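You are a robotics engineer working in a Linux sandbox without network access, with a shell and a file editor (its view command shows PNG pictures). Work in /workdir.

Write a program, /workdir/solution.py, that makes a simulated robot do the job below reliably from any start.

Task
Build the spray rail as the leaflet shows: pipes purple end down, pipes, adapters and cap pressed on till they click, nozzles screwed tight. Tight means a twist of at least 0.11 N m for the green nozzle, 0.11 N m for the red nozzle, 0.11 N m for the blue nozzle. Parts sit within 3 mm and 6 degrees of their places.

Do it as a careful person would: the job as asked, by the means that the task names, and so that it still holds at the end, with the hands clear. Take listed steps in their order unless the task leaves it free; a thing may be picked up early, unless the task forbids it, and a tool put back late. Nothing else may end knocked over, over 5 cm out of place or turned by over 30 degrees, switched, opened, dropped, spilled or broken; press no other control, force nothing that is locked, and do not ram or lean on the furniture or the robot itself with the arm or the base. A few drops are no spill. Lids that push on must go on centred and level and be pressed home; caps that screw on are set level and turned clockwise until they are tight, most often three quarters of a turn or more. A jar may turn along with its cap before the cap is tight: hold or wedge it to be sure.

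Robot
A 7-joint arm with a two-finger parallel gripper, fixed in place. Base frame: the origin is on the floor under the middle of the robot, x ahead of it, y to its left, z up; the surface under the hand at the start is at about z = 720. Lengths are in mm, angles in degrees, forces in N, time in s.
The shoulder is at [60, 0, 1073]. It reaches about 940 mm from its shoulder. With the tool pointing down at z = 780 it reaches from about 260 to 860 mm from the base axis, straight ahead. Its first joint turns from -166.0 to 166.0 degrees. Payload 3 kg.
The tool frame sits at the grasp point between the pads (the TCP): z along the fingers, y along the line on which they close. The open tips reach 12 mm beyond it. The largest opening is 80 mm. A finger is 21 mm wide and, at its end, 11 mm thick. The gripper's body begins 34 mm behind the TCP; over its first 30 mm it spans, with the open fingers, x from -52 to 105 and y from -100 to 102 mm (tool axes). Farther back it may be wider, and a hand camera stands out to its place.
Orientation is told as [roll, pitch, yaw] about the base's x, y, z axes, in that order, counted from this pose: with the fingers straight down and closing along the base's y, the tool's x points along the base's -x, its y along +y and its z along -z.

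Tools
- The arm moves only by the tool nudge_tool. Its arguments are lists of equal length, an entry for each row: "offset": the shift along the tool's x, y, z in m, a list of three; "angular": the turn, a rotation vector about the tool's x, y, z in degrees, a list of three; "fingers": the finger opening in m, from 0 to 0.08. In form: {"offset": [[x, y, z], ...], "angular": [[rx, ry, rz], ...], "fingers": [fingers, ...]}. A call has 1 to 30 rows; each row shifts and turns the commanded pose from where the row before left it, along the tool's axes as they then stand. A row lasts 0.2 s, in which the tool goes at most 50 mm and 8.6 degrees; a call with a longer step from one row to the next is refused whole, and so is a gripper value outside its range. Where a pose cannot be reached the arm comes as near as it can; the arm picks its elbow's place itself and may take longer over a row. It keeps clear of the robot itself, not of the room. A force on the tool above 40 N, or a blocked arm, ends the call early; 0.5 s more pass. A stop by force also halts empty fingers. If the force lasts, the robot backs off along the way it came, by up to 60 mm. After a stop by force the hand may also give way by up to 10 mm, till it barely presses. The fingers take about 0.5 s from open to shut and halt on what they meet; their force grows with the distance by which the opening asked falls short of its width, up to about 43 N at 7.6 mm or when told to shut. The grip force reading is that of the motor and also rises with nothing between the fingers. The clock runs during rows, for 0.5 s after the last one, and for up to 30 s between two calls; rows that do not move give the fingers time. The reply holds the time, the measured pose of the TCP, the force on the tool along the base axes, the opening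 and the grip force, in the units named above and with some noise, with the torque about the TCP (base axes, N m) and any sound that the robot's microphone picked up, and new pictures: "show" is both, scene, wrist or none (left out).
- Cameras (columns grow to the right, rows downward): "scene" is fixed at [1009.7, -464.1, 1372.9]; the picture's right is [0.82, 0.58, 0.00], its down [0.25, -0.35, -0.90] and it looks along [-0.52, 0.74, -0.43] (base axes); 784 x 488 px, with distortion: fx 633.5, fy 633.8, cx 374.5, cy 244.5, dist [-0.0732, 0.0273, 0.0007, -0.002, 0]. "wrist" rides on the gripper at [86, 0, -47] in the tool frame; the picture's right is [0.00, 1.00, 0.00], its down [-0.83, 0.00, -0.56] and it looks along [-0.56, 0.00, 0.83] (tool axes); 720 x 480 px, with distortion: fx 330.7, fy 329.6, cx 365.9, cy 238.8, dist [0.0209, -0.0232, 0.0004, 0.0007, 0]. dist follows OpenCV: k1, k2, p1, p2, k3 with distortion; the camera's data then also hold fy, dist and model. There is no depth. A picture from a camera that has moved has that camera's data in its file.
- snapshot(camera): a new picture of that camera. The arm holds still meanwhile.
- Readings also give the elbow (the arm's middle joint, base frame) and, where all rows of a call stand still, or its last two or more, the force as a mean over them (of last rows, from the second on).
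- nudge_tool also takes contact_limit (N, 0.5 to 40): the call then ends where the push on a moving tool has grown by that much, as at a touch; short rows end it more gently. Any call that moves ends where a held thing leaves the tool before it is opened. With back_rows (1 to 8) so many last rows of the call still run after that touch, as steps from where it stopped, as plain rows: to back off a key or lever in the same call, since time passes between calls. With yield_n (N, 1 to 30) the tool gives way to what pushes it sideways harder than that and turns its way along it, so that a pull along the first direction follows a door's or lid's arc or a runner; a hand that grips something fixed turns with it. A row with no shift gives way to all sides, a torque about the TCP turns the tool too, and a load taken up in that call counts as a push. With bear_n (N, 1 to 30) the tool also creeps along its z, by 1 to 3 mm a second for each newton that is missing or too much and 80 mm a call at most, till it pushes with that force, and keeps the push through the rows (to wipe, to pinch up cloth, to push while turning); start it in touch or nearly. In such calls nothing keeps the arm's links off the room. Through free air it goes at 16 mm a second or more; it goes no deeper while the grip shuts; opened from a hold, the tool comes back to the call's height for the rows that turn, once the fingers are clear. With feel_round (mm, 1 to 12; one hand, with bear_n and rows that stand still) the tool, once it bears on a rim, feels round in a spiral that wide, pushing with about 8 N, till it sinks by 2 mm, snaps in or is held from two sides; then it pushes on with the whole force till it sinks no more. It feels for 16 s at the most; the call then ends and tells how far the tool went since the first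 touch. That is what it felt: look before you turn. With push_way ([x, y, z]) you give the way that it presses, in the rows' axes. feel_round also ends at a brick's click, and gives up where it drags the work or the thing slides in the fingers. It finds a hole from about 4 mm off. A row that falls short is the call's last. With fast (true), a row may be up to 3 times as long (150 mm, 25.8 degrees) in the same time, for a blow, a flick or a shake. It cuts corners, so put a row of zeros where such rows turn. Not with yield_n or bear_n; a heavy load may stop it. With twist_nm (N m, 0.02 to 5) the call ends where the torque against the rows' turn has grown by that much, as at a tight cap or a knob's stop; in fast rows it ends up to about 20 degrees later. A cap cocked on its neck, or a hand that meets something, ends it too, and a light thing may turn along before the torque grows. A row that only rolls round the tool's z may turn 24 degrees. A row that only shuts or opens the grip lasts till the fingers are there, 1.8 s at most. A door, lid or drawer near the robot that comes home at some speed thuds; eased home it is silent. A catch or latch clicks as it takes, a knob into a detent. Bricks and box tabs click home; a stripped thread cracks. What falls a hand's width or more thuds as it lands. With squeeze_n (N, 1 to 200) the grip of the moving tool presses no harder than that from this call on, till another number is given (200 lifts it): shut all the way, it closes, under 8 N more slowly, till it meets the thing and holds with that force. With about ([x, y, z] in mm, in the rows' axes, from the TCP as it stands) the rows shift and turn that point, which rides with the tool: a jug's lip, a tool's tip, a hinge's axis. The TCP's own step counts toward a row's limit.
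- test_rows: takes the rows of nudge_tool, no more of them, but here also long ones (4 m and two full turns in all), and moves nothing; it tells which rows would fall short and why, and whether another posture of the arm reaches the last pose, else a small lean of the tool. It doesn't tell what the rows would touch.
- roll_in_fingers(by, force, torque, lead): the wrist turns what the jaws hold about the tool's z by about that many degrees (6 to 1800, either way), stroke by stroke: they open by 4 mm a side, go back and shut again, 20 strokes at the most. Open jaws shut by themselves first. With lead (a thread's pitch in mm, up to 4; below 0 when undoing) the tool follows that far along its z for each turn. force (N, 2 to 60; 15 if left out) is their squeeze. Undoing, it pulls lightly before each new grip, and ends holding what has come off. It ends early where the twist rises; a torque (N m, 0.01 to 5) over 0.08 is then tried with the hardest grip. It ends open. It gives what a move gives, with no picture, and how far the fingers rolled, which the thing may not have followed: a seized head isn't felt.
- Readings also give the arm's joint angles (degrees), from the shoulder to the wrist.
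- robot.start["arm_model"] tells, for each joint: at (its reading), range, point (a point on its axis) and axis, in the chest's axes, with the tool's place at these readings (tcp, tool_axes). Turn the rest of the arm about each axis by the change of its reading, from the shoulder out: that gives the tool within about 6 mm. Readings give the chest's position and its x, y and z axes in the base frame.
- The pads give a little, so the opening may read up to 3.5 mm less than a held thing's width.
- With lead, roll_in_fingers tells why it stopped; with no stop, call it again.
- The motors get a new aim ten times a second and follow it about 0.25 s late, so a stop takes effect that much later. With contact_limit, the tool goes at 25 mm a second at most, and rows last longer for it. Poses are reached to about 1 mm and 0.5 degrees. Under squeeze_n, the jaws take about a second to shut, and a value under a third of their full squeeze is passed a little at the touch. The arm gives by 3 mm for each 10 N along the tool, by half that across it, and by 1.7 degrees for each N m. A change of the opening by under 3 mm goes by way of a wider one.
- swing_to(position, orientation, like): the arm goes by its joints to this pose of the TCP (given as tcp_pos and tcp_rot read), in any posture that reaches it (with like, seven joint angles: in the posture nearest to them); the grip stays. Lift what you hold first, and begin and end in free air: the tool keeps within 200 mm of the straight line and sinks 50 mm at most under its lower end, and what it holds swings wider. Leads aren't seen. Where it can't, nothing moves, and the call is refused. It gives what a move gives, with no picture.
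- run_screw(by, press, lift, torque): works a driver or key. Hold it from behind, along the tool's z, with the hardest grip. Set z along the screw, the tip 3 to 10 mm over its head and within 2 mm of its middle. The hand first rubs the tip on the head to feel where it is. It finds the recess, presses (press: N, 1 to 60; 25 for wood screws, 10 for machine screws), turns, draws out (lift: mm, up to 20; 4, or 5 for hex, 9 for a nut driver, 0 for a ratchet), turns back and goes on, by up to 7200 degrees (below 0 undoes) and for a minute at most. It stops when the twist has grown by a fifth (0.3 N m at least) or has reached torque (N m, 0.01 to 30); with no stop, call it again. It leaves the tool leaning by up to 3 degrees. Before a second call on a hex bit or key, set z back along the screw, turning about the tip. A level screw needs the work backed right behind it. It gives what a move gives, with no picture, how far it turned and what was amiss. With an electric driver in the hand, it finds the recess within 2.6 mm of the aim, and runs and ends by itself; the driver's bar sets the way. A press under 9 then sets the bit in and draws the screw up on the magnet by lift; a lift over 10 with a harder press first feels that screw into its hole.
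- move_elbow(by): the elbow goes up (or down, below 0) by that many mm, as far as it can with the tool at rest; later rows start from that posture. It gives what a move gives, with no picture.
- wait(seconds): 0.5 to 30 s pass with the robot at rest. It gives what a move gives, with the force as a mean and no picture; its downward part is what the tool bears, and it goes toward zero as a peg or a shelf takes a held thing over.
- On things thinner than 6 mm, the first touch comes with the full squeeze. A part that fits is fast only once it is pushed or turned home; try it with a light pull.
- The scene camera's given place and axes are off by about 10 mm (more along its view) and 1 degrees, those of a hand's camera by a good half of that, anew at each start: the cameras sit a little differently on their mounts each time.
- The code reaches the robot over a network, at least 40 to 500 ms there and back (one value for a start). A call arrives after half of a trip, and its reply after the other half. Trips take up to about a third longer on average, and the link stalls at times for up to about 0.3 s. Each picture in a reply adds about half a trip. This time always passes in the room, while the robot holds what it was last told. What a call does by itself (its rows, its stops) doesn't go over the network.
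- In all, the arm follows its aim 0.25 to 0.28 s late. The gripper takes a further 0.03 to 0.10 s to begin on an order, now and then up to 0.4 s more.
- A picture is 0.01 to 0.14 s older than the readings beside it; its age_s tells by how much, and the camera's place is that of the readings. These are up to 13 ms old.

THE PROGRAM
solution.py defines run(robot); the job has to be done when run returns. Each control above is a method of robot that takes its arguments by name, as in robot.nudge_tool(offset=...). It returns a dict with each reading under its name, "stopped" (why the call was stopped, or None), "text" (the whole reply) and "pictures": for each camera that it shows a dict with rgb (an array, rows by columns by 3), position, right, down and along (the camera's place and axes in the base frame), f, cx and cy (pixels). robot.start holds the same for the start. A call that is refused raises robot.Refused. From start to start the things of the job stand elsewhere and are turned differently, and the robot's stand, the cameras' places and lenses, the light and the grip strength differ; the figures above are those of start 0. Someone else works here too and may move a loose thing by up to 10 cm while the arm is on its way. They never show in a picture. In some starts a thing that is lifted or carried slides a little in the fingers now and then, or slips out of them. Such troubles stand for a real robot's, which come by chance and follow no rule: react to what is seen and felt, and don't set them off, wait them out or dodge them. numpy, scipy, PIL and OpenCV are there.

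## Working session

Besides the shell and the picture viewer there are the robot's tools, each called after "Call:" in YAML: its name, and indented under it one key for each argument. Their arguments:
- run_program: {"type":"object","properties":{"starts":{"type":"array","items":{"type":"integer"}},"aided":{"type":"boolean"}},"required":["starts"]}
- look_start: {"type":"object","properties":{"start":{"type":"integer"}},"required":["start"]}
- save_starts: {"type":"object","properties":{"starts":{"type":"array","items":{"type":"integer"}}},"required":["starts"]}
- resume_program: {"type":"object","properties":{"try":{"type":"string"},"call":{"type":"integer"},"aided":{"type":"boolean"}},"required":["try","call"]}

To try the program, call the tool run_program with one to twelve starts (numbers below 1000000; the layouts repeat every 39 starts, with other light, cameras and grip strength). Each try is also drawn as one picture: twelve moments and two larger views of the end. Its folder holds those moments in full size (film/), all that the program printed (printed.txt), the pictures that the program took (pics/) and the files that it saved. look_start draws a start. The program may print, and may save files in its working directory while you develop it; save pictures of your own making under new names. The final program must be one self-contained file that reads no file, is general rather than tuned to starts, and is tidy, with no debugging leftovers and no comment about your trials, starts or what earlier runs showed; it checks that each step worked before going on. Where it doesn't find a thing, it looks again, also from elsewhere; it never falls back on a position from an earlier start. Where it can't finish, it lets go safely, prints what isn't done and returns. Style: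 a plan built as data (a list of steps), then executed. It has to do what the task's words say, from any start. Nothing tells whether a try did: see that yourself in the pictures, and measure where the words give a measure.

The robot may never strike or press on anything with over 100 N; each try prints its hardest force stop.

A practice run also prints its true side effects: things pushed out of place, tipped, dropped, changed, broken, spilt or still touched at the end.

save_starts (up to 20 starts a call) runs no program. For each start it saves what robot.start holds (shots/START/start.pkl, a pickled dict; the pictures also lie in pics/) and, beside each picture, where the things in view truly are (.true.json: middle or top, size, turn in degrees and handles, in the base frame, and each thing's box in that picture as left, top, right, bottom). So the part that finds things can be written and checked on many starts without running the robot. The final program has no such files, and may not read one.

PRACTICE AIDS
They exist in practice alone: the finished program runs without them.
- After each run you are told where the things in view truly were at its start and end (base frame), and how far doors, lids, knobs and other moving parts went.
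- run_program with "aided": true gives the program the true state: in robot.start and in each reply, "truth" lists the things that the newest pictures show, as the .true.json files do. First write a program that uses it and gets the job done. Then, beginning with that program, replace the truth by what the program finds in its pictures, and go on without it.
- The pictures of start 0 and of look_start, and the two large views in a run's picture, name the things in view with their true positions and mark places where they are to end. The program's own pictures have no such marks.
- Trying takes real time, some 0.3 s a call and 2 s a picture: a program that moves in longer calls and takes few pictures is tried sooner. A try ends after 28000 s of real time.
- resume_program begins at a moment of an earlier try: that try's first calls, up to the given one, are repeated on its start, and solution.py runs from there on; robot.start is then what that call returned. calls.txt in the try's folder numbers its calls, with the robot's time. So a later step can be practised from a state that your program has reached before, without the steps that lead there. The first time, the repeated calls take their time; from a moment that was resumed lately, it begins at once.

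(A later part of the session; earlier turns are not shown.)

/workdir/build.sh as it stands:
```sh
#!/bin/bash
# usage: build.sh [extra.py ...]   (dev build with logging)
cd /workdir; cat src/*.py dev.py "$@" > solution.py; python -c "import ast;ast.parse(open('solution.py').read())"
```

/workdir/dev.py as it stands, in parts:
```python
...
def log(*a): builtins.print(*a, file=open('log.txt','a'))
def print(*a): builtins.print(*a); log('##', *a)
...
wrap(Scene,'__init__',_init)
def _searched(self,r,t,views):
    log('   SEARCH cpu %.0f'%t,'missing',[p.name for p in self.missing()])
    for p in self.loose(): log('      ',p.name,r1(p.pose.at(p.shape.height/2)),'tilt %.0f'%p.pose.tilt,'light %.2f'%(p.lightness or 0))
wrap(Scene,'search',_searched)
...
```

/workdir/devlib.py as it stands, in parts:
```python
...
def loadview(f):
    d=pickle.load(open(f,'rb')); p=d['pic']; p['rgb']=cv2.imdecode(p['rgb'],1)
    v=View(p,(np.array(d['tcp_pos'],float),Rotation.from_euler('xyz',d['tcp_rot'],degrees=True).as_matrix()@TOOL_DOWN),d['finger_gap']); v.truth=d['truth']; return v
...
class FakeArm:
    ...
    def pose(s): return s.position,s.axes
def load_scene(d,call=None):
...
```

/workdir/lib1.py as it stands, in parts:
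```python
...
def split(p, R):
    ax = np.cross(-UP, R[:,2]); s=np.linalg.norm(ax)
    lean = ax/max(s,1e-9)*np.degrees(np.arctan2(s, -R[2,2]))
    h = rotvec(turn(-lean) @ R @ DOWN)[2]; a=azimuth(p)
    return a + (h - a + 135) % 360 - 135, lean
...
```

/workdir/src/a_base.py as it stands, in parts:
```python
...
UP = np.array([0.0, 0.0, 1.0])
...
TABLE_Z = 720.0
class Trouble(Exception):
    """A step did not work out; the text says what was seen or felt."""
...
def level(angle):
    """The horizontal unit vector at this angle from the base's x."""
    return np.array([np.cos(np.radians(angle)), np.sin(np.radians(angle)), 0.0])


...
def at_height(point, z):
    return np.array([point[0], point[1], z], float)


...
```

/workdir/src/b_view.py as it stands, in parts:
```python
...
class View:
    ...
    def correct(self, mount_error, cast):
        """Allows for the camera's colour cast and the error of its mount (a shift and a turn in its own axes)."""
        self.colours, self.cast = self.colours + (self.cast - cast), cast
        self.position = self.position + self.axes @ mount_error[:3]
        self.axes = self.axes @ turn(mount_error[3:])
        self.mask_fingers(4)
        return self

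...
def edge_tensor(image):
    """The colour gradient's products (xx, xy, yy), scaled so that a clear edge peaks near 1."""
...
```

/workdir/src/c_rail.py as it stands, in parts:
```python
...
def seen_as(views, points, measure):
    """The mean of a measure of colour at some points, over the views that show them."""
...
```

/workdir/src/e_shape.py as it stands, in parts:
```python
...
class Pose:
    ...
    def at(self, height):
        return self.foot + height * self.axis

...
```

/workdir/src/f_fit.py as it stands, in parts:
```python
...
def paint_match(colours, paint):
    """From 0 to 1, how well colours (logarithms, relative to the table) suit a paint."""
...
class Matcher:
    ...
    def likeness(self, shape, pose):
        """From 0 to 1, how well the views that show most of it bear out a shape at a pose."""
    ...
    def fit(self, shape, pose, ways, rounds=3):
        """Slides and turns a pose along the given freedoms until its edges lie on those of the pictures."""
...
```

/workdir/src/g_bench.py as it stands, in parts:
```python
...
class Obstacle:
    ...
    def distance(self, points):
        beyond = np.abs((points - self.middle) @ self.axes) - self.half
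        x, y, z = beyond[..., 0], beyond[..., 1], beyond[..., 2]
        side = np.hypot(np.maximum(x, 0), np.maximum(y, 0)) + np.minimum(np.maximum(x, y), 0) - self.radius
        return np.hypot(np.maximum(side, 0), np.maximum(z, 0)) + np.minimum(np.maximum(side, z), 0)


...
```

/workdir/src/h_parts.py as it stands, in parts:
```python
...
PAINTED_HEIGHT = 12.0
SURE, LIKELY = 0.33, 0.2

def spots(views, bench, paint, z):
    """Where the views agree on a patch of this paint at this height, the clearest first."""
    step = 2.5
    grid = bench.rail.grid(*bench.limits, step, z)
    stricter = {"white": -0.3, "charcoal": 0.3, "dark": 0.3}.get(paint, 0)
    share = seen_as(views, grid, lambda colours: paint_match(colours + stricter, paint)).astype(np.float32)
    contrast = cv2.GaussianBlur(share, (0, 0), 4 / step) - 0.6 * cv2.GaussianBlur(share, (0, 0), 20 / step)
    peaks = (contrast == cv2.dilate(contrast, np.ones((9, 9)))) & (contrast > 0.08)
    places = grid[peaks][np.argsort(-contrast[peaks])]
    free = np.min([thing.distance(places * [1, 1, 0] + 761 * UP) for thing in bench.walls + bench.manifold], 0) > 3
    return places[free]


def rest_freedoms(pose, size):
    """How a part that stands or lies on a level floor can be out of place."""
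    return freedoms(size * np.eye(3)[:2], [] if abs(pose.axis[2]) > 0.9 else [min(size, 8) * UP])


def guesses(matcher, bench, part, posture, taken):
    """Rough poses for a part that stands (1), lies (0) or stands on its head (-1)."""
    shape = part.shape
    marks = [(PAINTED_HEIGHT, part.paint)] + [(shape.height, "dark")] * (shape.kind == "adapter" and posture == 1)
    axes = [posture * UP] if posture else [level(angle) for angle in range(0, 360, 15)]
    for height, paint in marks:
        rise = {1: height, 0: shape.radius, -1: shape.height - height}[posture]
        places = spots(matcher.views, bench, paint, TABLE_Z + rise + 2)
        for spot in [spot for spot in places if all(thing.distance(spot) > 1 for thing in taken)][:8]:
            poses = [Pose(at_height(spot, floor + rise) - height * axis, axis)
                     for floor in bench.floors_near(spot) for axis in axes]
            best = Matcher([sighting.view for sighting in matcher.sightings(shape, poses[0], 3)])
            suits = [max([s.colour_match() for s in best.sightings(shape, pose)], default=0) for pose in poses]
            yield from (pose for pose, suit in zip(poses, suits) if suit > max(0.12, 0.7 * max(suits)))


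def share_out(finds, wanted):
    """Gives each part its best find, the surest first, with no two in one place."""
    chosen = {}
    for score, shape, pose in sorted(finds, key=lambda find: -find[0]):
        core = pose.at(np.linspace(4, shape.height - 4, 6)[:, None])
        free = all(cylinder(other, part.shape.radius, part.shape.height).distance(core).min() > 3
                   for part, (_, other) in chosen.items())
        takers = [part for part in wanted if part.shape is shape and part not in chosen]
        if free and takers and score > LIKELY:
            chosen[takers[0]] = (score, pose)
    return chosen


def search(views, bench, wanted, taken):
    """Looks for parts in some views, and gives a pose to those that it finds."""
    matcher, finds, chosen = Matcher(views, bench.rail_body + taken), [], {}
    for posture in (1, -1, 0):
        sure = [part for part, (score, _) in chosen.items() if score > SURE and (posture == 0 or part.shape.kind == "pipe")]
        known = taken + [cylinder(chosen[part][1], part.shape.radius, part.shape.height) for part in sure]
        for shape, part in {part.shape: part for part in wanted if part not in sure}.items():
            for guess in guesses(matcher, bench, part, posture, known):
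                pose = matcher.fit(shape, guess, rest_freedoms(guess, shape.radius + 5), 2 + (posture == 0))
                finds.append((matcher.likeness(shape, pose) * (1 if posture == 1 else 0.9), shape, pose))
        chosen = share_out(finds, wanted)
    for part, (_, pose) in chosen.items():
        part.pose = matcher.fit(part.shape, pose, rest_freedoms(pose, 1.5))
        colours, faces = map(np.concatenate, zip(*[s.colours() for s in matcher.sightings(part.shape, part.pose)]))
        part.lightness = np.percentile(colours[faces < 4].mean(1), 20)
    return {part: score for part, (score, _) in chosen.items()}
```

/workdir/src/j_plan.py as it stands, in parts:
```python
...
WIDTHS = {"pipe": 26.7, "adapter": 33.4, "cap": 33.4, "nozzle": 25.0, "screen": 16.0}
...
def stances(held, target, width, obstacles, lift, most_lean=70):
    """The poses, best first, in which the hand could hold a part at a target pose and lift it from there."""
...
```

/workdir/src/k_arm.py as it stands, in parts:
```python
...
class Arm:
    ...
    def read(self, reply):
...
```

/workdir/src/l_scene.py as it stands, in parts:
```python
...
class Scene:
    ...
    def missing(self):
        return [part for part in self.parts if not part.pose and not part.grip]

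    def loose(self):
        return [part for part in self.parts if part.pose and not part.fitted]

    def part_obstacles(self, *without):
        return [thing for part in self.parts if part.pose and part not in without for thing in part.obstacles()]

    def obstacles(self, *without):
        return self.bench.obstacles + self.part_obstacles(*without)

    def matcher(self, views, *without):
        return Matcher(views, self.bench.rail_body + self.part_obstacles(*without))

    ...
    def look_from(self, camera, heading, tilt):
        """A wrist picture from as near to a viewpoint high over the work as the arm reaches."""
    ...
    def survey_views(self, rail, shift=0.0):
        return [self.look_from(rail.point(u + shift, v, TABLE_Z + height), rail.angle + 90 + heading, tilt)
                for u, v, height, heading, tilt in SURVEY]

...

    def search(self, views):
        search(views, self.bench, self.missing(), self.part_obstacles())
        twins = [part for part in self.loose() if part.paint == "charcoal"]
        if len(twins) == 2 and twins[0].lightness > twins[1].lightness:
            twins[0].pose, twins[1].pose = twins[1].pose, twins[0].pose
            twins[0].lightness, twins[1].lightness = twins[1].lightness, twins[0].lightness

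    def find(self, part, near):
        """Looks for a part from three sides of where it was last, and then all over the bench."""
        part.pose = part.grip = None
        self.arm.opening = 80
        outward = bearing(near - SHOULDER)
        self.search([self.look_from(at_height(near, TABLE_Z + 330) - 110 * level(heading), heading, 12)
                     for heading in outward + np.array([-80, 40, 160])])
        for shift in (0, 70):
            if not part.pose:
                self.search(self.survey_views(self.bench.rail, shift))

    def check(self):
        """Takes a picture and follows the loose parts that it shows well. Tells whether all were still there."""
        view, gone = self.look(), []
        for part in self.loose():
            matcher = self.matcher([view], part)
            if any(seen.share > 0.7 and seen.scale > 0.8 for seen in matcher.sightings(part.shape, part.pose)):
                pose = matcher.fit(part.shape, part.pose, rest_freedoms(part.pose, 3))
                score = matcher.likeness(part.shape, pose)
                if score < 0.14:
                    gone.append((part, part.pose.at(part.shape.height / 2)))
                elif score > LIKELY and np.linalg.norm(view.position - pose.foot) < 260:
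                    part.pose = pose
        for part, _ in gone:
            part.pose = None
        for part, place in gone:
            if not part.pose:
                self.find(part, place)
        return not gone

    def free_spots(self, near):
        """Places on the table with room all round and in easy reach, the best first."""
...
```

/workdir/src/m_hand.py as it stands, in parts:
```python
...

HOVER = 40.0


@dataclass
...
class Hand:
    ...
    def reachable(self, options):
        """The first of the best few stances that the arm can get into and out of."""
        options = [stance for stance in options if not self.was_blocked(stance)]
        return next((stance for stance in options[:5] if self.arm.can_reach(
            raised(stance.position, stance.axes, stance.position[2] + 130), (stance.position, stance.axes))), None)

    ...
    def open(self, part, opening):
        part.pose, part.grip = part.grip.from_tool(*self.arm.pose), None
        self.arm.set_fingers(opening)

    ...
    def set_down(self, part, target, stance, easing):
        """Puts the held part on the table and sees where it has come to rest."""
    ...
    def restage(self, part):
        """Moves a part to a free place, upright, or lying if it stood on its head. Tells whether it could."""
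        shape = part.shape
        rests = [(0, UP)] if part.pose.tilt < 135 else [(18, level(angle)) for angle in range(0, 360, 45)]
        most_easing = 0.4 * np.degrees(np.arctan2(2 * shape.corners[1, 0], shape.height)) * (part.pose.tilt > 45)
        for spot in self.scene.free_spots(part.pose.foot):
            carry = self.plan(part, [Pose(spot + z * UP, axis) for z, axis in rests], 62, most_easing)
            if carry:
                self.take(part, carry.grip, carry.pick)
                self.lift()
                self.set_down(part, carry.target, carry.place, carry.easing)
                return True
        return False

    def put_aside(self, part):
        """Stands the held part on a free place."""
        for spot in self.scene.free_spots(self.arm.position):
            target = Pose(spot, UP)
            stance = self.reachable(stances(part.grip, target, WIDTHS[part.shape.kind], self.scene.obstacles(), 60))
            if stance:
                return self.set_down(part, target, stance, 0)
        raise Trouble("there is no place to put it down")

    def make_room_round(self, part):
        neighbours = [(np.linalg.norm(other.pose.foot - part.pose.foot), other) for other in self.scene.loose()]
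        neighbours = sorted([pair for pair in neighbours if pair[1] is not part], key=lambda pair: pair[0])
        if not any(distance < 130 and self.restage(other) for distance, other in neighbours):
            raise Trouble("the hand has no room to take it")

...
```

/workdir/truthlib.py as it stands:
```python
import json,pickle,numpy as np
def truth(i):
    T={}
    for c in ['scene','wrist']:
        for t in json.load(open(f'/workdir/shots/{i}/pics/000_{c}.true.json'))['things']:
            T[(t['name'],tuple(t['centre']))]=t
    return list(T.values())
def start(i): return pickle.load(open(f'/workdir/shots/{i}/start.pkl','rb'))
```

```bash
cd /workdir && python - <<'E'
p='src/h_parts.py'; s=open(p).read()
old=s[s.index('def spots('):s.index('def rest_freedoms')]
new='''def peaks_of(score, grid, bench, least):
    """The places where a map of the bench peaks, the highest first."""
    score = score.astype(np.float32)
    peaks = (score == cv2.dilate(score, np.ones((9, 9)))) & (score > least)
    places = grid[peaks][np.argsort(-score[peaks])]
    free = np.min([thing.distance(places * [1, 1, 0] + 761 * UP) for thing in bench.walls + bench.manifold], 0) > 3
    return places[free]


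def spots(views, bench, z, paint):
    """Where the views agree on a patch of this paint at this height."""
    step = 2.5
    grid = bench.rail.grid(*bench.limits, step, z + 2)
    stricter = {"white": -0.3, "charcoal": 0.3, "dark": 0.3}.get(paint, 0)
    share = seen_as(views, grid, lambda colours: paint_match(colours + stricter, paint))
    contrast = cv2.GaussianBlur(share, (0, 0), 4 / step) - 0.6 * cv2.GaussianBlur(share, (0, 0), 20 / step)
    return peaks_of(contrast, grid, bench, 0.08)


def rings(views, bench, z, radius):
    """Where the views agree on a round edge of this radius at this height."""
    step = 2.0
    grid = bench.rail.grid(*bench.limits, step, z)
    y, x = np.mgrid[-11:12, -11:12] * step
    ring = np.exp(-((np.hypot(x, y) - radius) / 1.5) ** 2 + 2j * np.arctan2(y, x))

    def roundness(colours):
        xx, xy, yy = np.moveaxis(edge_tensor(100 * np.exp(colours)), -1, 0)
        return cv2.filter2D(xx - yy, -1, ring.real) + cv2.filter2D(2 * xy, -1, ring.imag)

    return peaks_of(seen_as(views, grid, roundness) / np.abs(ring).sum(), grid, bench, 0.15)


'''
s=s.replace(old,new)
s=s.replace('''    marks = [(PAINTED_HEIGHT, part.paint)] + [(shape.height, "dark")] * (shape.kind == "adapter" and posture == 1)
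''','''    marks = [(PAINTED_HEIGHT, spots, part.paint)]
    if shape.kind == "adapter" and posture == 1:
        marks.append((shape.height, spots, "dark"))
    if shape.kind == "cap" and posture:
        marks = [(shape.height * (posture == 1), rings, shape.radius - 0.5)]
''')
s=s.replace('''    for height, paint in marks:
''','''    for height, finder, feature in marks:
''')
s=s.replace("places = spots(matcher.views, bench, paint, TABLE_Z + rise + 2)","places = finder(matcher.views, bench, TABLE_Z + rise, feature)")
s=s.replace('''def share_out(finds, wanted):
''','''def share_out(finds, wanted, least):
''')
s=s.replace("if free and takers and score > LIKELY:","if free and takers and score > least:")
s=s.replace('''def search(views, bench, wanted, taken):
    """Looks for parts in some views, and gives a pose to those that it finds."""
''','''def search(views, bench, wanted, taken, least):
    """Looks for parts in some views, and gives a pose to those that it finds with at least this likeness."""
''')
s=s.replace("chosen = share_out(finds, wanted)","chosen = share_out(finds, wanted, least)")
s=s.replace('''        part.pose = matcher.fit(part.shape, pose, rest_freedoms(pose, 1.5))
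''','''        ways_up = [matcher.fit(part.shape, way, rest_freedoms(way, 1.5))
                   for way in (pose, Pose(pose.at(part.shape.height), -pose.axis))]
        part.pose = max(ways_up, key=lambda way: matcher.likeness(part.shape, way) * (1 + 0.05 * way.axis[2]))
''')
s=s.replace('''    return {part: score for part, (score, _) in chosen.items()}

''','''    return {part: score for part, (score, _) in chosen.items()}
''')
open(p,'w').write(s)
p='src/l_scene.py'; s=open(p).read()
s=s.replace('''    def search(self, views):
        search(views, self.bench, self.missing(), self.part_obstacles())
''','''    def search(self, views, least=LIKELY):
        search(views, self.bench, self.missing(), self.part_obstacles(), least)
''')
old=s[s.index("        self.search([self.look_from(at_height(near"):s.index("    def check(self):")]
new='''        views = [self.look_from(at_height(near, TABLE_Z + 330) - 110 * level(heading), heading, 12)
                 for heading in outward + np.array([-80, 40, 160])]
        self.search(views, SURE)
        for shift in (0, 70):
            if not part.pose:
                self.search(views + self.survey_views(self.bench.rail, shift))

'''
s=s.replace(old,new)
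open(p,'w').write(s)
p='src/m_hand.py'; s=open(p).read()
old=s[s.index("    def put_aside"):s.index("    def make_room_round")]
new='''    def put_aside(self, part):
        """Stands the held part on a free place, or lays it there if the grip does not allow that."""
        for z, axis in [(0, UP)] + LYING_RESTS:
            for spot in self.scene.free_spots(self.arm.position):
                target = Pose(spot + z * UP, axis)
                stance = self.reachable(stances(part.grip, target, WIDTHS[part.shape.kind], self.scene.obstacles(), 60, 80))
                if stance:
                    return self.set_down(part, target, stance, 0)
        raise Trouble("there is no place to put it down")

'''
s=s.replace(old,new)
s=s.replace("HOVER = 40.0\n","HOVER = 40.0\nLYING_RESTS = [(18, level(angle)) for angle in range(0, 360, 45)]\n")
s=s.replace("else [(18, level(angle)) for angle in range(0, 360, 45)]","else LYING_RESTS")
open(p,'w').write(s)
p='dev.py'; s=open(p).read()
s=s.replace("def _searched(self,r,t,views):","SCORES={}\n_search=search\ndef search(*a):\n    r=_search(*a); SCORES.clear(); SCORES.update(r); return r\ndef _searched(self,r,t,views,*a):")
s=s.replace("for p in self.loose(): log('      ',p.name,","for p in SCORES: log('     >' if len(SCORES)<5 or SCORES[p]<0.3 or p.pose.tilt>1 else '      ',p.name,'%.2f'%SCORES[p],")
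open(p,'w').write(s)
E
grep -h HELD runs/024*/log.txt | cut -c1-170
cat > t.py <<'E'
from devlib import *
for d in ['024_start1','020_start1','024_start2']:
    D='/workdir/runs/'+d; s=int(d.split('start')[1])
    sc,parts=load_scene(d); b=sc.bench; vs=[loadview(f).correct(*sc.calibration) for f in sorted(glob.glob(D+'/v0*.pkl'))[1:11]]
    for p in sc.parts: p.pose=None
    t=time.time(); r=search(vs,b,sc.parts,[],LIKELY)
    print(d,'%.0fs'%(time.time()-t),[(p.name[:6],round(float(v),2),round(p.pose.tilt)) for p,v in r.items()])
E
python t.py
```

```text
   HELD grey adapter [-0.7, -0.0, 25.1] [0.3, -0.0, -100.0] ada 0.25 ada 0.25 ada 0.25 ada 0.27 TRUE [623.0, 88.0, 782.0] tilt 0 err [0.8, 0.4, -0.3]
   HELD third screen [-1.5, 0.0, 30.7] [16.8, 0.0, -98.6] scr 0.47 scr 0.47 scr 0.49 scr 0.49 TRUE [227.0, 398.0, 774.0] tilt 1 err [-0.8, 0.3, -0.6]
   HELD short riser [-21.7, -0.0, 60.5] [34.0, -0.0, -94.0] pip 0.32 pip 0.31 pip 0.31 pip 0.34 TRUE [381.0, 560.0, 875.0] tilt 0 err [0.1, -0.2, 0.4]
   HELD long riser [1.0, 0.0, 114.6] [-0.3, -0.0, -100.0] pip 0.33 pip 0.34 pip 0.34 pip 0.33 TRUE [317.0, 622.0, 899.0] tilt 0 err [-0.8, 0.1, 0.1]
   HELD stub pipe [-1.2, -0.0, 40.0] [0.3, 0.0, -100.0] pip 0.33 pip 0.31 pip 0.34 pip 0.31 TRUE [510.0, 431.0, 864.0] tilt 0 err [0.1, 1.9, -0.1]
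   HELD medium riser [-1.2, 0.0, 88.8] [0.2, -0.0, -100.0] pip 0.36 pip 0.36 pip 0.37 pip 0.37 TRUE [445.0, 495.0, 888.0] tilt 1 err [-0.2, 0.7, -0.0]
   HELD purple adapter [-1.2, -0.0, 19.8] [0.7, 0.0, -100.0] ada 0.26 ada 0.25 ada 0.24 ada 0.29 TRUE [382.0, 560.0, 915.0] tilt 0 err [-0.4, 0.1, 0.1]
   HELD black adapter [0.5, 0.0, 22.5] [0.3, -0.0, -100.0] ada 0.22 ada 0.27 ada 0.27 ada 0.31 TRUE [317.0, 624.0, 963.0] tilt 0 err [-0.4, -0.5, -0.2]
   HELD grey adapter [-1.1, 0.0, 19.2] [-0.2, -0.0, -100.0] ada 0.23 ada 0.25 ada 0.25 ada 0.26 TRUE [448.0, 495.0, 942.0] tilt 0 err [-0.3, 1.1, -0.3]
   HELD first screen [-0.0, -0.0, 30.0] [-0.2, 0.0, -100.0] scr 0.44 scr 0.44 scr 0.46 scr 0.49 TRUE [319.0, 625.0, 978.0] tilt 0 err [0.2, -0.1, 0.4]
   HELD second screen [-5.4, 0.0, 29.6] [17.4, -0.0, -98.5] scr 0.39 scr 0.39 scr 0.43 scr 0.41 TRUE [383.0, 556.0, 929.0] tilt 1 err [-0.6, 0.5, 0.2]
   HELD third screen [-0.6, -0.0, 30.6] [-0.5, -0.0, -100.0] scr 0.48 scr 0.46 scr 0.47 scr 0.50 TRUE [445.0, 496.0, 955.0] tilt 0 err [0.2, 0.9, 0.2]
   HELD red nozzle [4.5, 0.0, 18.0] [-34.2, 0.0, -94.0] noz 0.37 noz 0.35 noz 0.35 noz 0.36 TRUE [385.0, 560.0, 930.0] tilt 0 err [-1.2, 1.5, -0.3]
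   HELD blue nozzle [0.2, -0.0, 18.1] [0.5, 0.0, -100.0] noz 0.42 noz 0.43 noz 0.43 noz 0.44 TRUE [445.0, 496.0, 956.0] tilt 0 err [0.6, 0.3, -0.2]
   HELD green nozzle [-0.5, -0.0, 17.1] [0.5, 0.0, -100.0] noz 0.46 noz 0.45 noz 0.46 noz 0.47 TRUE [316.0, 621.0, 979.0] tilt 0 err [-0.3, 0.9, -0.3]
   HELD flush cap [-9.4, -0.0, -4.5] [49.5, -0.0, 86.9] cap 0.34 cap 0.16 cap 0.15 cap 0.36 TRUE [280.0, 405.0, 774.0] tilt 80 err [0.2, -0.5, 0.8]
   HELD flush cap [5.9, -0.0, 21.6] [-64.3, 0.0, -76.5] cap 0.11 cap 0.09 cap 0.09 cap 0.11 TRUE [508.0, 433.0, 883.0] tilt 179 err [0.5, -1.3, 0.9]
   HELD second screen [-1.9, -0.0, 29.5] [0.5, 0.0, -100.0] scr 0.40 scr 0.33 scr 0.36 scr 0.45 TRUE [493.0, -425.0, 774.0] tilt 0 err [1.4, 0.5, -0.5]
   HELD third screen [-0.6, 0.0, 29.5] [-0.5, -0.0, -100.0] scr 0.40 scr 0.36 scr 0.40 scr 0.43 TRUE [494.0, 55.0, 773.0] tilt 1 err [0.7, 0.4, -0.4]
   HELD short riser [55.9, 0.0, 45.8] [-86.8, 0.0, -49.7] pip 0.47 pip 0.06 pip 0.09 pip 0.49 TRUE [576.0, 61.0, 796.0] tilt 8 err [1.4, 0.8, 0.7]
   HELD short riser [-0.3, -0.0, 64.5] [0.2, -0.0, -100.0] pip 0.33 pip 0.33 pip 0.34 pip 0.29 TRUE [715.0, 25.0, 874.0] tilt 1 err [0.5, 0.0, 0.4]
   HELD long riser [-1.5, 0.0, 113.8] [0.5, 0.0, -100.0] pip 0.21 pip 0.15 pip 0.16 pip 0.30 TRUE [716.0, 113.0, 899.0] tilt 1 err [0.5, 0.8, 0.7]
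   HELD stub pipe [6.5, -0.0, 41.0] [-17.4, 0.0, -98.5] pip 0.36 pip 0.36 pip 0.36 pip 0.36 TRUE [714.0, -156.0, 862.0] tilt 0 err [1.0, 0.5, 0.5]
   HELD medium riser [-0.9, 0.0, 88.6] [-0.2, -0.0, -100.0] pip 0.29 pip 0.24 pip 0.25 pip 0.25 TRUE [714.0, -65.0, 887.0] tilt 0 err [1.3, 0.6, 0.2]
   HELD purple adapter [0.2, 0.0, 19.9] [-0.0, -0.0, -100.0] ada 0.25 ada 0.25 ada 0.25 ada 0.28 TRUE [715.0, 24.0, 914.0] tilt 0 err [-0.1, -0.1, -0.2]
   HELD black adapter [-1.1, 0.0, 19.7] [-0.2, -0.0, -100.0] ada 0.27 ada 0.27 ada 0.26 ada 0.26 TRUE [716.0, 115.0, 964.0] tilt 0 err [0.3, 0.4, -0.8]
   HELD grey adapter [-1.3, 0.0, 20.3] [-0.0, -0.0, -100.0] ada 0.23 ada 0.20 ada 0.21 ada 0.24 TRUE [717.0, -66.0, 940.0] tilt 0 err [0.6, 0.9, 0.1]
   HELD first screen [0.3, 0.0, 30.5] [-0.3, -0.0, -100.0] scr 0.29 scr 0.28 scr 0.30 scr 0.37 TRUE [716.0, 114.0, 978.0] tilt 1 err [0.0, 1.2, 0.2]
   HELD second screen [-0.8, 0.0, 31.0] [0.2, -0.0, -100.0] scr 0.40 scr 0.38 scr 0.41 scr 0.43 TRUE [714.0, 24.0, 933.0] tilt 1 err [0.5, 0.6, -0.5]
   HELD third screen [-0.1, -0.0, 30.4] [-0.3, -0.0, -100.0] scr 0.40 scr 0.38 scr 0.41 scr 0.46 TRUE [716.0, -63.0, 955.0] tilt 1 err [0.8, -0.3, 0.3]
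   HELD red nozzle [-0.7, 0.0, 18.0] [0.2, -0.0, -100.0] noz 0.37 noz 0.36 noz 0.36 noz 0.37 TRUE [716.0, 23.0, 930.0] tilt 0 err [0.0, 0.8, 0.2]
   HELD blue nozzle [-0.4, -0.0, 17.4] [-0.7, 0.0, -100.0] noz 0.32 noz 0.32 noz 0.32 noz 0.33 TRUE [715.0, -66.0, 955.0] tilt 1 err [0.5, 0.9, 0.3]
   HELD green nozzle [2.2, 0.0, 17.3] [-17.2, 0.0, -98.5] noz 0.27 noz 0.27 noz 0.29 noz 0.29 TRUE [715.0, 115.0, 981.0] tilt 0 err [1.2, 0.6, -0.0]
   HELD flush cap [-0.8, 0.0, 19.8] [-0.5, 0.0, -100.0] cap 0.16 cap 0.16 cap 0.17 cap 0.17 TRUE [716.0, -156.0, 884.0] tilt 0 err [0.3, 1.2, -0.1]
   HELD second screen [-5.7, 0.0, 32.9] [17.4, 0.0, -98.5] scr 0.38 scr 0.39 scr 0.46 scr 0.47 TRUE [635.0, 91.0, 773.0] tilt 1 err [-0.4, -0.5, 0.4]
   HELD short riser [0.6, -0.0, 65.1] [-0.0, -0.0, -100.0] pip 0.25 pip 0.33 pip 0.32 pip 0.35 TRUE [345.0, 523.0, 874.0] tilt 1 err [0.7, -0.3, -0.6]
   HELD long riser [0.9, -0.0, 114.7] [-0.7, 0.0, -100.0] pip 0.20 pip 0.29 pip 0.29 pip 0.29 TRUE [284.0, 587.0, 899.0] tilt 1 err [-0.0, -0.5, -0.4]
   HELD stub pipe [-0.0, 0.0, 40.9] [-0.2, 0.0, -100.0] pip 0.27 pip 0.27 pip 0.34 pip 0.35 TRUE [474.0, 396.0, 864.0] tilt 0 err [-0.2, -0.6, -0.6]
   HELD medium riser [-0.5, -0.0, 89.8] [0.9, -0.0, -100.0] pip 0.17 pip 0.17 pip 0.34 pip 0.32 TRUE [410.0, 460.0, 887.0] tilt 0 err [0.0, 0.0, -0.3]
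   HELD purple adapter [-1.0, -0.0, 20.2] [-0.5, 0.0, -100.0] ada 0.23 ada 0.21 ada 0.22 ada 0.26 TRUE [346.0, 524.0, 914.0] tilt 0 err [0.1, -0.7, -0.3]
   HELD black adapter [-4.9, -0.0, 19.2] [17.2, 0.0, -98.5] ada 0.23 ada 0.23 ada 0.24 ada 0.24 TRUE [283.0, 589.0, 964.0] tilt 1 err [-0.1, -0.6, 0.2]
   HELD grey adapter [-0.2, 0.0, 18.8] [-0.0, 0.0, -100.0] ada 0.17 ada 0.21 ada 0.23 ada 0.23 TRUE [411.0, 461.0, 940.0] tilt 0 err [0.4, -1.5, 0.8]
   HELD first screen [0.8, 0.0, 29.5] [0.0, 0.0, -100.0] scr 0.42 scr 0.46 scr 0.48 scr 0.48 TRUE [282.0, 585.0, 979.0] tilt 1 err [0.3, -0.6, -0.6]
   HELD second screen [0.7, -0.0, 30.0] [0.2, -0.0, -100.0] scr 0.37 scr 0.37 scr 0.38 scr 0.41 TRUE [347.0, 524.0, 934.0] tilt 1 err [-0.1, -1.2, -0.5]
   HELD third screen [0.9, 0.0, 30.8] [0.3, 0.0, -100.0] scr 0.29 scr 0.32 scr 0.38 scr 0.42 TRUE [410.0, 459.0, 955.0] tilt 3 err [1.3, -0.9, 0.0]
   HELD red nozzle [0.1, 0.0, 17.8] [-0.2, -0.0, -100.0] noz 0.35 noz 0.35 noz 0.34 noz 0.39 TRUE [347.0, 525.0, 930.0] tilt 1 err [-0.1, -0.5, 0.0]
   HELD blue nozzle [0.3, -0.0, 17.6] [-0.2, -0.0, -100.0] noz 0.36 noz 0.37 noz 0.37 noz 0.39 TRUE [410.0, 459.0, 957.0] tilt 0 err [0.7, -0.8, -0.7]
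   HELD green nozzle [1.3, 0.0, 16.7] [-0.3, -0.0, -100.0] noz 0.37 noz 0.39 noz 0.40 noz 0.43 TRUE [283.0, 586.0, 981.0] tilt 0 err [0.6, -0.5, 0.4]
   HELD flush cap [-0.6, 0.0, 20.2] [-0.0, -0.0, -100.0] cap 0.14 cap 0.13 cap 0.13 cap 0.14 TRUE [474.0, 396.0, 884.0] tilt 0 err [-0.4, -0.0, 0.2]
024_start1 30s [('stub p', 0.56, 0), ('medium', 0.53, 0), ('black ', 0.5, 0), ('short ', 0.49, 0), ('red no', 0.49, 0), ('first ', 0.49, 0), ('long r', 0.47, 0), ('blue n', 0.47, 0), ('second', 0.43, 0), ('green ', 0.42, 0), ('purple', 0.41, 0), ('flush ', 0.41, 0), ('grey a', 0.39, 0), ('third ', 0.38, 0)]
020_start1 30s [('stub p', 0.54, 0), ('long r', 0.5, 0), ('black ', 0.5, 0), ('red no', 0.5, 0), ('short ', 0.49, 0), ('first ', 0.49, 0), ('medium', 0.48, 0), ('blue n', 0.46, 0), ('green ', 0.42, 0), ('purple', 0.42, 0), ('second', 0.41, 0), ('third ', 0.4, 0), ('grey a', 0.39, 0), ('flush ', 0.37, 0)]
024_start2 39s [('red no', 0.52, 0), ('stub p', 0.52, 0), ('medium', 0.52, 0), ('first ', 0.5, 0), ('second', 0.48, 0), ('long r', 0.48, 0), ('third ', 0.46, 0), ('blue n', 0.46, 0), ('black ', 0.45, 0), ('green ', 0.45, 0), ('purple', 0.4, 0), ('short ', 0.4, 90), ('grey a', 0.35, 0), ('flush ', 0.35, 0)]
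```

```bash
cd /workdir && ./build.sh
```

```text
(no output)
```

Call:
run_program:
  starts: [0,3,5,7,10,28]
  aided: true

```text
start 0: the program ran to its end; ended at 1256 s after 772 calls; force stops 0; side effects: none; picture: runs/025_start0/film.png
truly, at the start (base frame, mm): yellow screen middle [656.0, 458.0, 733.0], turned -30.0 degrees; yellow screen middle [364.0, 451.0, 733.0], turned 51.0 degrees; yellow screen middle [741.0, 476.0, 733.0], turned -130.0 degrees; long riser middle [339.0, 847.0, 792.0], turned -50.0 degrees; short riser middle [97.0, 757.0, 757.0], turned 99.0 degrees; medium riser middle [426.0, 673.0, 770.0], turned -76.0 degrees; stub pipe middle [328.0, 366.0, 746.0], turned -171.0 degrees; black adapter middle [515.0, 609.0, 741.0], turned -25.0 degrees; purple adapter middle [415.0, 420.0, 741.0], turned 105.0 degrees; grey adapter middle [307.0, 537.0, 741.0], turned 112.0 degrees; green nozzle middle [656.0, 259.0, 731.0], turned 88.0 degrees; red nozzle middle [444.0, 292.0, 731.0], turned 46.0 degrees; blue nozzle middle [358.0, 566.0, 731.0], turned 107.0 degrees; flush cap middle [479.0, 389.0, 733.0], turned -48.0 degrees; screen board middle [594.0, 318.0, 729.0], turned -45.0 degrees
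truly, at the end (base frame, mm): long riser middle [353.0, 658.0, 841.0], turned -152.0 degrees; short riser middle [417.0, 594.0, 816.0], turned 69.0 degrees; medium riser middle [481.0, 530.0, 828.0], turned -87.0 degrees; stub pipe middle [544.0, 467.0, 804.0], turned 179.0 degrees; black adapter middle [353.0, 658.0, 906.0], turned 37.0 degrees; purple adapter middle [417.0, 594.0, 856.0], turned -170.0 degrees; grey adapter middle [481.0, 530.0, 881.0], turned 128.0 degrees; green nozzle middle [354.0, 658.0, 928.0], turned 94.0 degrees; red nozzle middle [417.0, 594.0, 878.0], turned 37.0 degrees; blue nozzle middle [481.0, 530.0, 903.0], turned -54.0 degrees; flush cap middle [544.0, 467.0, 824.0], turned -18.0 degrees; screen board middle [594.0, 318.0, 729.0], turned -45.0 degrees; spray rail leaflet middle [615.0, 742.0, 853.0], turned -40.0 degrees
The spray rail is built.

start 3: the program ran to its end; ended at 1132 s after 751 calls; force stops 0; side effects: none; picture: runs/025_start3/film.png
truly, at the start (base frame, mm): yellow screen middle [512.0, 325.0, 733.0], turned -125.0 degrees; yellow screen middle [459.0, 400.0, 733.0], turned -161.0 degrees; yellow screen middle [447.0, 211.0, 733.0], turned -175.0 degrees; long riser middle [291.0, 849.0, 792.0], turned -41.0 degrees; short riser middle [407.0, 460.0, 757.0], turned 158.0 degrees; medium riser middle [329.0, 452.0, 770.0], turned 112.0 degrees; stub pipe middle [219.0, 567.0, 746.0], turned -98.0 degrees; black adapter middle [283.0, 388.0, 741.0], turned 76.0 degrees; purple adapter middle [360.0, 540.0, 741.0], turned -174.0 degrees; grey adapter middle [481.0, 663.0, 741.0], turned 90.0 degrees; green nozzle middle [283.0, 593.0, 731.0], turned -40.0 degrees; red nozzle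 middle [370.0, 410.0, 731.0], turned 142.0 degrees; blue nozzle middle [565.0, 559.0, 731.0], turned -175.0 degrees; flush cap middle [642.0, 481.0, 733.0], turned 139.0 degrees; peg board middle [228.0, 776.0, 733.0], turned -41.0 degrees
truly, at the end (base frame, mm): long riser middle [353.0, 658.0, 841.0], turned -141.0 degrees; short riser middle [417.0, 594.0, 816.0], turned -131.0 degrees; medium riser middle [481.0, 530.0, 828.0], turned 112.0 degrees; stub pipe middle [544.0, 467.0, 804.0], turned -128.0 degrees; black adapter middle [353.0, 658.0, 906.0], turned 80.0 degrees; purple adapter middle [417.0, 593.0, 857.0], turned -125.0 degrees; grey adapter middle [481.0, 530.0, 881.0], turned -62.0 degrees; green nozzle middle [353.0, 658.0, 928.0], turned -22.0 degrees; red nozzle middle [416.0, 592.0, 879.0], turned 104.0 degrees; blue nozzle middle [481.0, 530.0, 903.0], turned 16.0 degrees; flush cap middle [544.0, 467.0, 824.0], turned 69.0 degrees; screen board middle [594.0, 318.0, 729.0], turned -45.0 degrees; spray rail leaflet middle [640.0, 756.0, 853.0], turned -50.0 degrees
truly, parts that move: brown mailer left inner wall turns from 90 (shut) to 0 (open) degrees: 0 at the start, 0 to 0 on the way, 0 at the end
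second screen: the fingers shut to 0 mm
second screen: something has been moved
The spray rail is built.

start 5: the program ran to its end; ended at 766 s after 363 calls; force stops 0; side effects: none; picture: runs/025_start5/film.png
truly, at the start (base frame, mm): yellow screen middle [485.0, 269.0, 733.0], turned 73.0 degrees; yellow screen middle [772.0, 473.0, 733.0], turned -73.0 degrees; yellow screen middle [432.0, 549.0, 733.0], turned -115.0 degrees; long riser middle [343.0, 721.0, 792.0], turned -18.0 degrees; short riser middle [507.0, 662.0, 757.0], turned -111.0 degrees; medium riser middle [380.0, 789.0, 770.0], turned 125.0 degrees; stub pipe middle [376.0, 398.0, 746.0], turned -20.0 degrees; black adapter middle [123.0, 767.0, 741.0], turned 109.0 degrees; purple adapter middle [531.0, 437.0, 741.0], turned 91.0 degrees; grey adapter middle [425.0, 444.0, 741.0], turned 159.0 degrees; green nozzle middle [608.0, 367.0, 731.0], turned -148.0 degrees; red nozzle middle [594.0, 590.0, 731.0], turned -162.0 degrees; blue nozzle middle [387.0, 494.0, 731.0], turned 164.0 degrees; flush cap middle [448.0, 339.0, 733.0], turned 100.0 degrees; screen board middle [665.0, 318.0, 729.0], turned -45.0 degrees
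truly, at the end (base frame, mm): yellow screen middle [488.0, 593.0, 866.0], turned 92.0 degrees; yellow screen middle [551.0, 530.0, 891.0], turned -24.0 degrees; yellow screen middle [424.0, 658.0, 916.0], turned -55.0 degrees; long riser middle [424.0, 658.0, 841.0], turned -18.0 degrees; short riser middle [488.0, 594.0, 816.0], turned -61.0 degrees; medium riser middle [551.0, 530.0, 828.0], turned -5.0 degrees; stub pipe middle [615.0, 467.0, 804.0], turned -31.0 degrees; black adapter middle [424.0, 658.0, 906.0], turned 91.0 degrees; purple adapter middle [488.0, 594.0, 856.0], turned 152.0 degrees; grey adapter middle [551.0, 530.0, 881.0], turned 150.0 degrees; green nozzle middle [608.0, 367.0, 731.0], turned -148.0 degrees; red nozzle middle [594.0, 590.0, 731.0], turned -162.0 degrees; blue nozzle middle [387.0, 494.0, 731.0], turned 164.0 degrees; flush cap middle [448.0, 339.0, 733.0], turned 100.0 degrees; spray rail leaflet middle [689.0, 751.0, 853.0], turned -47.0 degrees
red nozzle: the hand has no room to take it
red nozzle: the hand has no room to take it
red nozzle: the hand has no room to take it
red nozzle: the hand has no room to take it
red nozzle: the hand has no room to take it
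red nozzle: the hand has no room to take it
Stopped: the red nozzle could not be fitted
Not done: red nozzle, blue nozzle, green nozzle, flush cap

start 7: the program ran to its end; ended at 1019 s after 704 calls; force stops 0; side effects: none; picture: runs/025_start7/film.png
truly, at the start (base frame, mm): yellow screen middle [580.0, 257.0, 733.0], turned -177.0 degrees; yellow screen middle [546.0, 289.0, 733.0], turned -170.0 degrees; yellow screen middle [491.0, 410.0, 733.0], turned -20.0 degrees; long riser middle [344.0, 691.0, 792.0], turned -45.0 degrees; short riser middle [346.0, 607.0, 757.0], turned 34.0 degrees; medium riser middle [263.0, 787.0, 770.0], turned -106.0 degrees; stub pipe middle [291.0, 368.0, 746.0], turned 167.0 degrees; black adapter middle [415.0, 463.0, 741.0], turned 119.0 degrees; purple adapter middle [164.0, 699.0, 741.0], turned -56.0 degrees; grey adapter middle [159.0, 619.0, 741.0], turned 23.0 degrees; green nozzle middle [629.0, 488.0, 731.0], turned -83.0 degrees; red nozzle middle [469.0, 373.0, 731.0], turned 141.0 degrees; blue nozzle middle [535.0, 157.0, 731.0], turned 50.0 degrees; flush cap middle [456.0, 312.0, 733.0], turned 45.0 degrees
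truly, at the end (base frame, mm): long riser middle [424.0, 587.0, 841.0], turned -55.0 degrees; short riser middle [488.0, 523.0, 816.0], turned 84.0 degrees; medium riser middle [552.0, 460.0, 828.0], turned 94.0 degrees; stub pipe middle [615.0, 396.0, 804.0], turned 147.0 degrees; black adapter middle [424.0, 586.0, 907.0], turned 156.0 degrees; purple adapter middle [488.0, 523.0, 856.0], turned -88.0 degrees; grey adapter middle [552.0, 460.0, 881.0], turned -21.0 degrees; green nozzle middle [425.0, 584.0, 929.0], turned -62.0 degrees; red nozzle middle [488.0, 523.0, 878.0], turned 121.0 degrees; blue nozzle middle [551.0, 459.0, 903.0], turned 49.0 degrees; flush cap middle [615.0, 396.0, 824.0], turned 75.0 degrees; screen board middle [665.0, 247.0, 729.0], turned -45.0 degrees; spray rail leaflet middle [678.0, 686.0, 853.0], turned -43.0 degrees
The spray rail is built.

start 10: the program ran to its end; ended at 1112 s after 711 calls; force stops 0; side effects: none; picture: runs/025_start10/film.png
truly, at the start (base frame, mm): yellow screen middle [374.0, 611.0, 733.0], turned -54.0 degrees; yellow screen middle [579.0, 325.0, 733.0], turned -100.0 degrees; yellow screen middle [584.0, 402.0, 733.0], turned -168.0 degrees; long riser middle [331.0, 781.0, 792.0], turned -46.0 degrees; short riser middle [143.0, 591.0, 757.0], turned 86.0 degrees; medium riser middle [388.0, 835.0, 770.0], turned -45.0 degrees; stub pipe middle [225.0, 510.0, 746.0], turned 11.0 degrees; black adapter middle [477.0, 296.0, 741.0], turned 79.0 degrees; purple adapter middle [417.0, 520.0, 741.0], turned -124.0 degrees; grey adapter middle [504.0, 477.0, 741.0], turned 130.0 degrees; green nozzle middle [323.0, 543.0, 731.0], turned 39.0 degrees; red nozzle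 middle [652.0, 391.0, 731.0], turned 173.0 degrees; blue nozzle middle [413.0, 450.0, 731.0], turned 114.0 degrees; flush cap middle [814.0, 326.0, 733.0], turned -48.0 degrees
truly, at the end (base frame, mm): long riser middle [424.0, 658.0, 841.0], turned -126.0 degrees; short riser middle [488.0, 594.0, 816.0], turned 56.0 degrees; medium riser middle [552.0, 530.0, 828.0], turned -15.0 degrees; stub pipe middle [615.0, 467.0, 804.0], turned -18.0 degrees; black adapter middle [424.0, 658.0, 906.0], turned 97.0 degrees; purple adapter middle [488.0, 594.0, 856.0], turned -56.0 degrees; grey adapter middle [552.0, 530.0, 881.0], turned 162.0 degrees; green nozzle middle [424.0, 658.0, 928.0], turned 4.0 degrees; red nozzle middle [488.0, 594.0, 878.0], turned 124.0 degrees; blue nozzle middle [552.0, 530.0, 903.0], turned 70.0 degrees; flush cap middle [615.0, 467.0, 824.0], turned 12.0 degrees; screen board middle [665.0, 318.0, 729.0], turned -45.0 degrees; spray rail leaflet middle [719.0, 716.0, 853.0], turned -44.0 degrees
red nozzle: the arm was stopped on its way (stopped in row 6: the force on the tool changed by as much as was asked; the commanded pose now lies on the row's line, as far along as the tool got)
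The spray rail is built.

start 28: the program ran to its end; ended at 1178 s after 766 calls; force stops 0; side effects: none; picture: runs/025_start28/film.png
truly, at the start (base frame, mm): yellow screen middle [576.0, 304.0, 733.0], turned -91.0 degrees; yellow screen middle [527.0, 129.0, 727.0], turned 77.0 degrees; yellow screen middle [590.0, 476.0, 733.0], turned 180.0 degrees; long riser middle [308.0, 745.0, 792.0], turned -75.0 degrees; short riser middle [160.0, 555.0, 757.0], turned 71.0 degrees; medium riser middle [255.0, 514.0, 770.0], turned -154.0 degrees; stub pipe middle [120.0, 483.0, 746.0], turned 10.0 degrees; black adapter middle [462.0, 596.0, 741.0], turned 139.0 degrees; purple adapter middle [500.0, 347.0, 741.0], turned -81.0 degrees; grey adapter middle [317.0, 401.0, 741.0], turned -110.0 degrees; green nozzle middle [373.0, 310.0, 731.0], turned -34.0 degrees; red nozzle middle [659.0, 315.0, 731.0], turned -24.0 degrees; blue nozzle middle [158.0, 440.0, 731.0], turned 177.0 degrees; flush cap middle [372.0, 451.0, 733.0], turned -41.0 degrees; screen board middle [495.0, 198.0, 729.0], turned -23.0 degrees
truly, at the end (base frame, mm): long riser middle [354.0, 587.0, 841.0], turned -45.0 degrees; short riser middle [417.0, 523.0, 816.0], turned 52.0 degrees; medium riser middle [481.0, 460.0, 828.0], turned -154.0 degrees; stub pipe middle [544.0, 396.0, 804.0], turned -40.0 degrees; black adapter middle [354.0, 587.0, 906.0], turned -133.0 degrees; purple adapter middle [417.0, 523.0, 856.0], turned -28.0 degrees; grey adapter middle [481.0, 460.0, 881.0], turned -127.0 degrees; green nozzle middle [354.0, 587.0, 928.0], turned -37.0 degrees; red nozzle middle [417.0, 523.0, 878.0], turned -27.0 degrees; blue nozzle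 middle [481.0, 460.0, 903.0], turned 115.0 degrees; flush cap middle [544.0, 396.0, 824.0], turned 19.0 degrees; spray rail leaflet middle [645.0, 662.0, 853.0], turned -58.0 degrees; screen board middle [495.0, 198.0, 729.0], turned -23.0 degrees
long riser: there is no open way across the bench
long riser: there is no open way across the bench
long riser: there is no open way across the bench
long riser: there is no open way across the bench
long riser: there is no open way across the bench
long riser: there is no open way across the bench
red nozzle: something has been moved
The spray rail is built.
```

```bash
cd /workdir; grep -n "heard" runs/025_start{3,7}/log.txt | grep -v "bear<press" | cut -c1-250; for s in 3 7; do grep -h "ABOVE" runs/025_start$s/log.txt | grep "adapter\|nozzle" | cut -c1-150; done
```

```text
runs/025_start7/log.txt:209:c174 t283.8 bear<offer<press [615.1, 396.1, 819.1] [0.2, -0.6, 80.1] F [0.1, 0.8, 0.4] Mz 0.01 gap 25.6 J [25, 43, 12, 95, -11, 43, -38] ['the tool went since the first touch: [-0.3, 0.2, -17.8]', 'heard: snap', 'stopped i
   ABOVE purple adapter -0.0 ada 0.42 TRUE [417.0, 594.0, 856.0] tilt 1 err [-0.4, 0.2, -0.2]
   ABOVE black adapter -0.6 ada 0.48 TRUE [353.0, 658.0, 906.0] tilt 0 err [-0.1, -0.4, -0.2]
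   ABOVE grey adapter -0.6 ada 0.45 TRUE [481.0, 530.0, 881.0] tilt 0 err [-0.8, 0.4, -0.2]
   ABOVE red nozzle 4.1 noz 0.51 TRUE [417.0, 594.0, 883.0] tilt 0 err [-0.9, 0.8, -4.7]
   ABOVE red nozzle -0.4 noz 0.46 TRUE [416.0, 592.0, 879.0] tilt 3 err [0.1, 2.8, -0.7]
   ABOVE blue nozzle 4.9 noz 0.49 TRUE [481.0, 530.0, 908.0] tilt 0 err [-0.7, 0.6, -4.7]
   ABOVE blue nozzle 0.0 noz 0.47 TRUE [481.0, 530.0, 903.0] tilt 0 err [-0.7, 0.6, 0.3]
   ABOVE green nozzle 4.3 noz 0.48 TRUE [353.0, 658.0, 933.0] tilt 0 err [0.1, 0.1, -4.7]
   ABOVE green nozzle 0.1 noz 0.50 TRUE [353.0, 658.0, 928.0] tilt 0 err [0.1, 0.1, 0.3]
   ABOVE purple adapter -0.1 ada 0.41 TRUE [488.0, 523.0, 856.0] tilt 0 err [0.0, 0.7, -0.2]
   ABOVE black adapter -0.1 ada 0.47 TRUE [424.0, 587.0, 906.0] tilt 0 err [0.8, 0.2, -0.2]
   ABOVE grey adapter -0.4 ada 0.37 TRUE [552.0, 460.0, 881.0] tilt 0 err [-0.5, 0.3, -0.2]
   ABOVE red nozzle 4.5 noz 0.47 TRUE [488.0, 523.0, 883.0] tilt 0 err [-0.2, 0.8, -4.7]
   ABOVE red nozzle -0.0 noz 0.47 TRUE [488.0, 523.0, 878.0] tilt 0 err [-0.2, 0.8, 0.3]
   ABOVE blue nozzle 4.9 noz 0.45 TRUE [552.0, 460.0, 908.0] tilt 0 err [0.2, 0.5, -4.7]
   ABOVE blue nozzle 0.5 noz 0.47 TRUE [551.0, 459.0, 903.0] tilt 0 err [1.2, 1.5, 0.3]
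   ABOVE green nozzle 4.6 noz 0.50 TRUE [424.0, 587.0, 933.0] tilt 0 err [-0.0, 0.6, -4.7]
   ABOVE green nozzle 0.6 noz 0.40 TRUE [425.0, 584.0, 929.0] tilt 4 err [-1.0, 3.6, -0.7]
```

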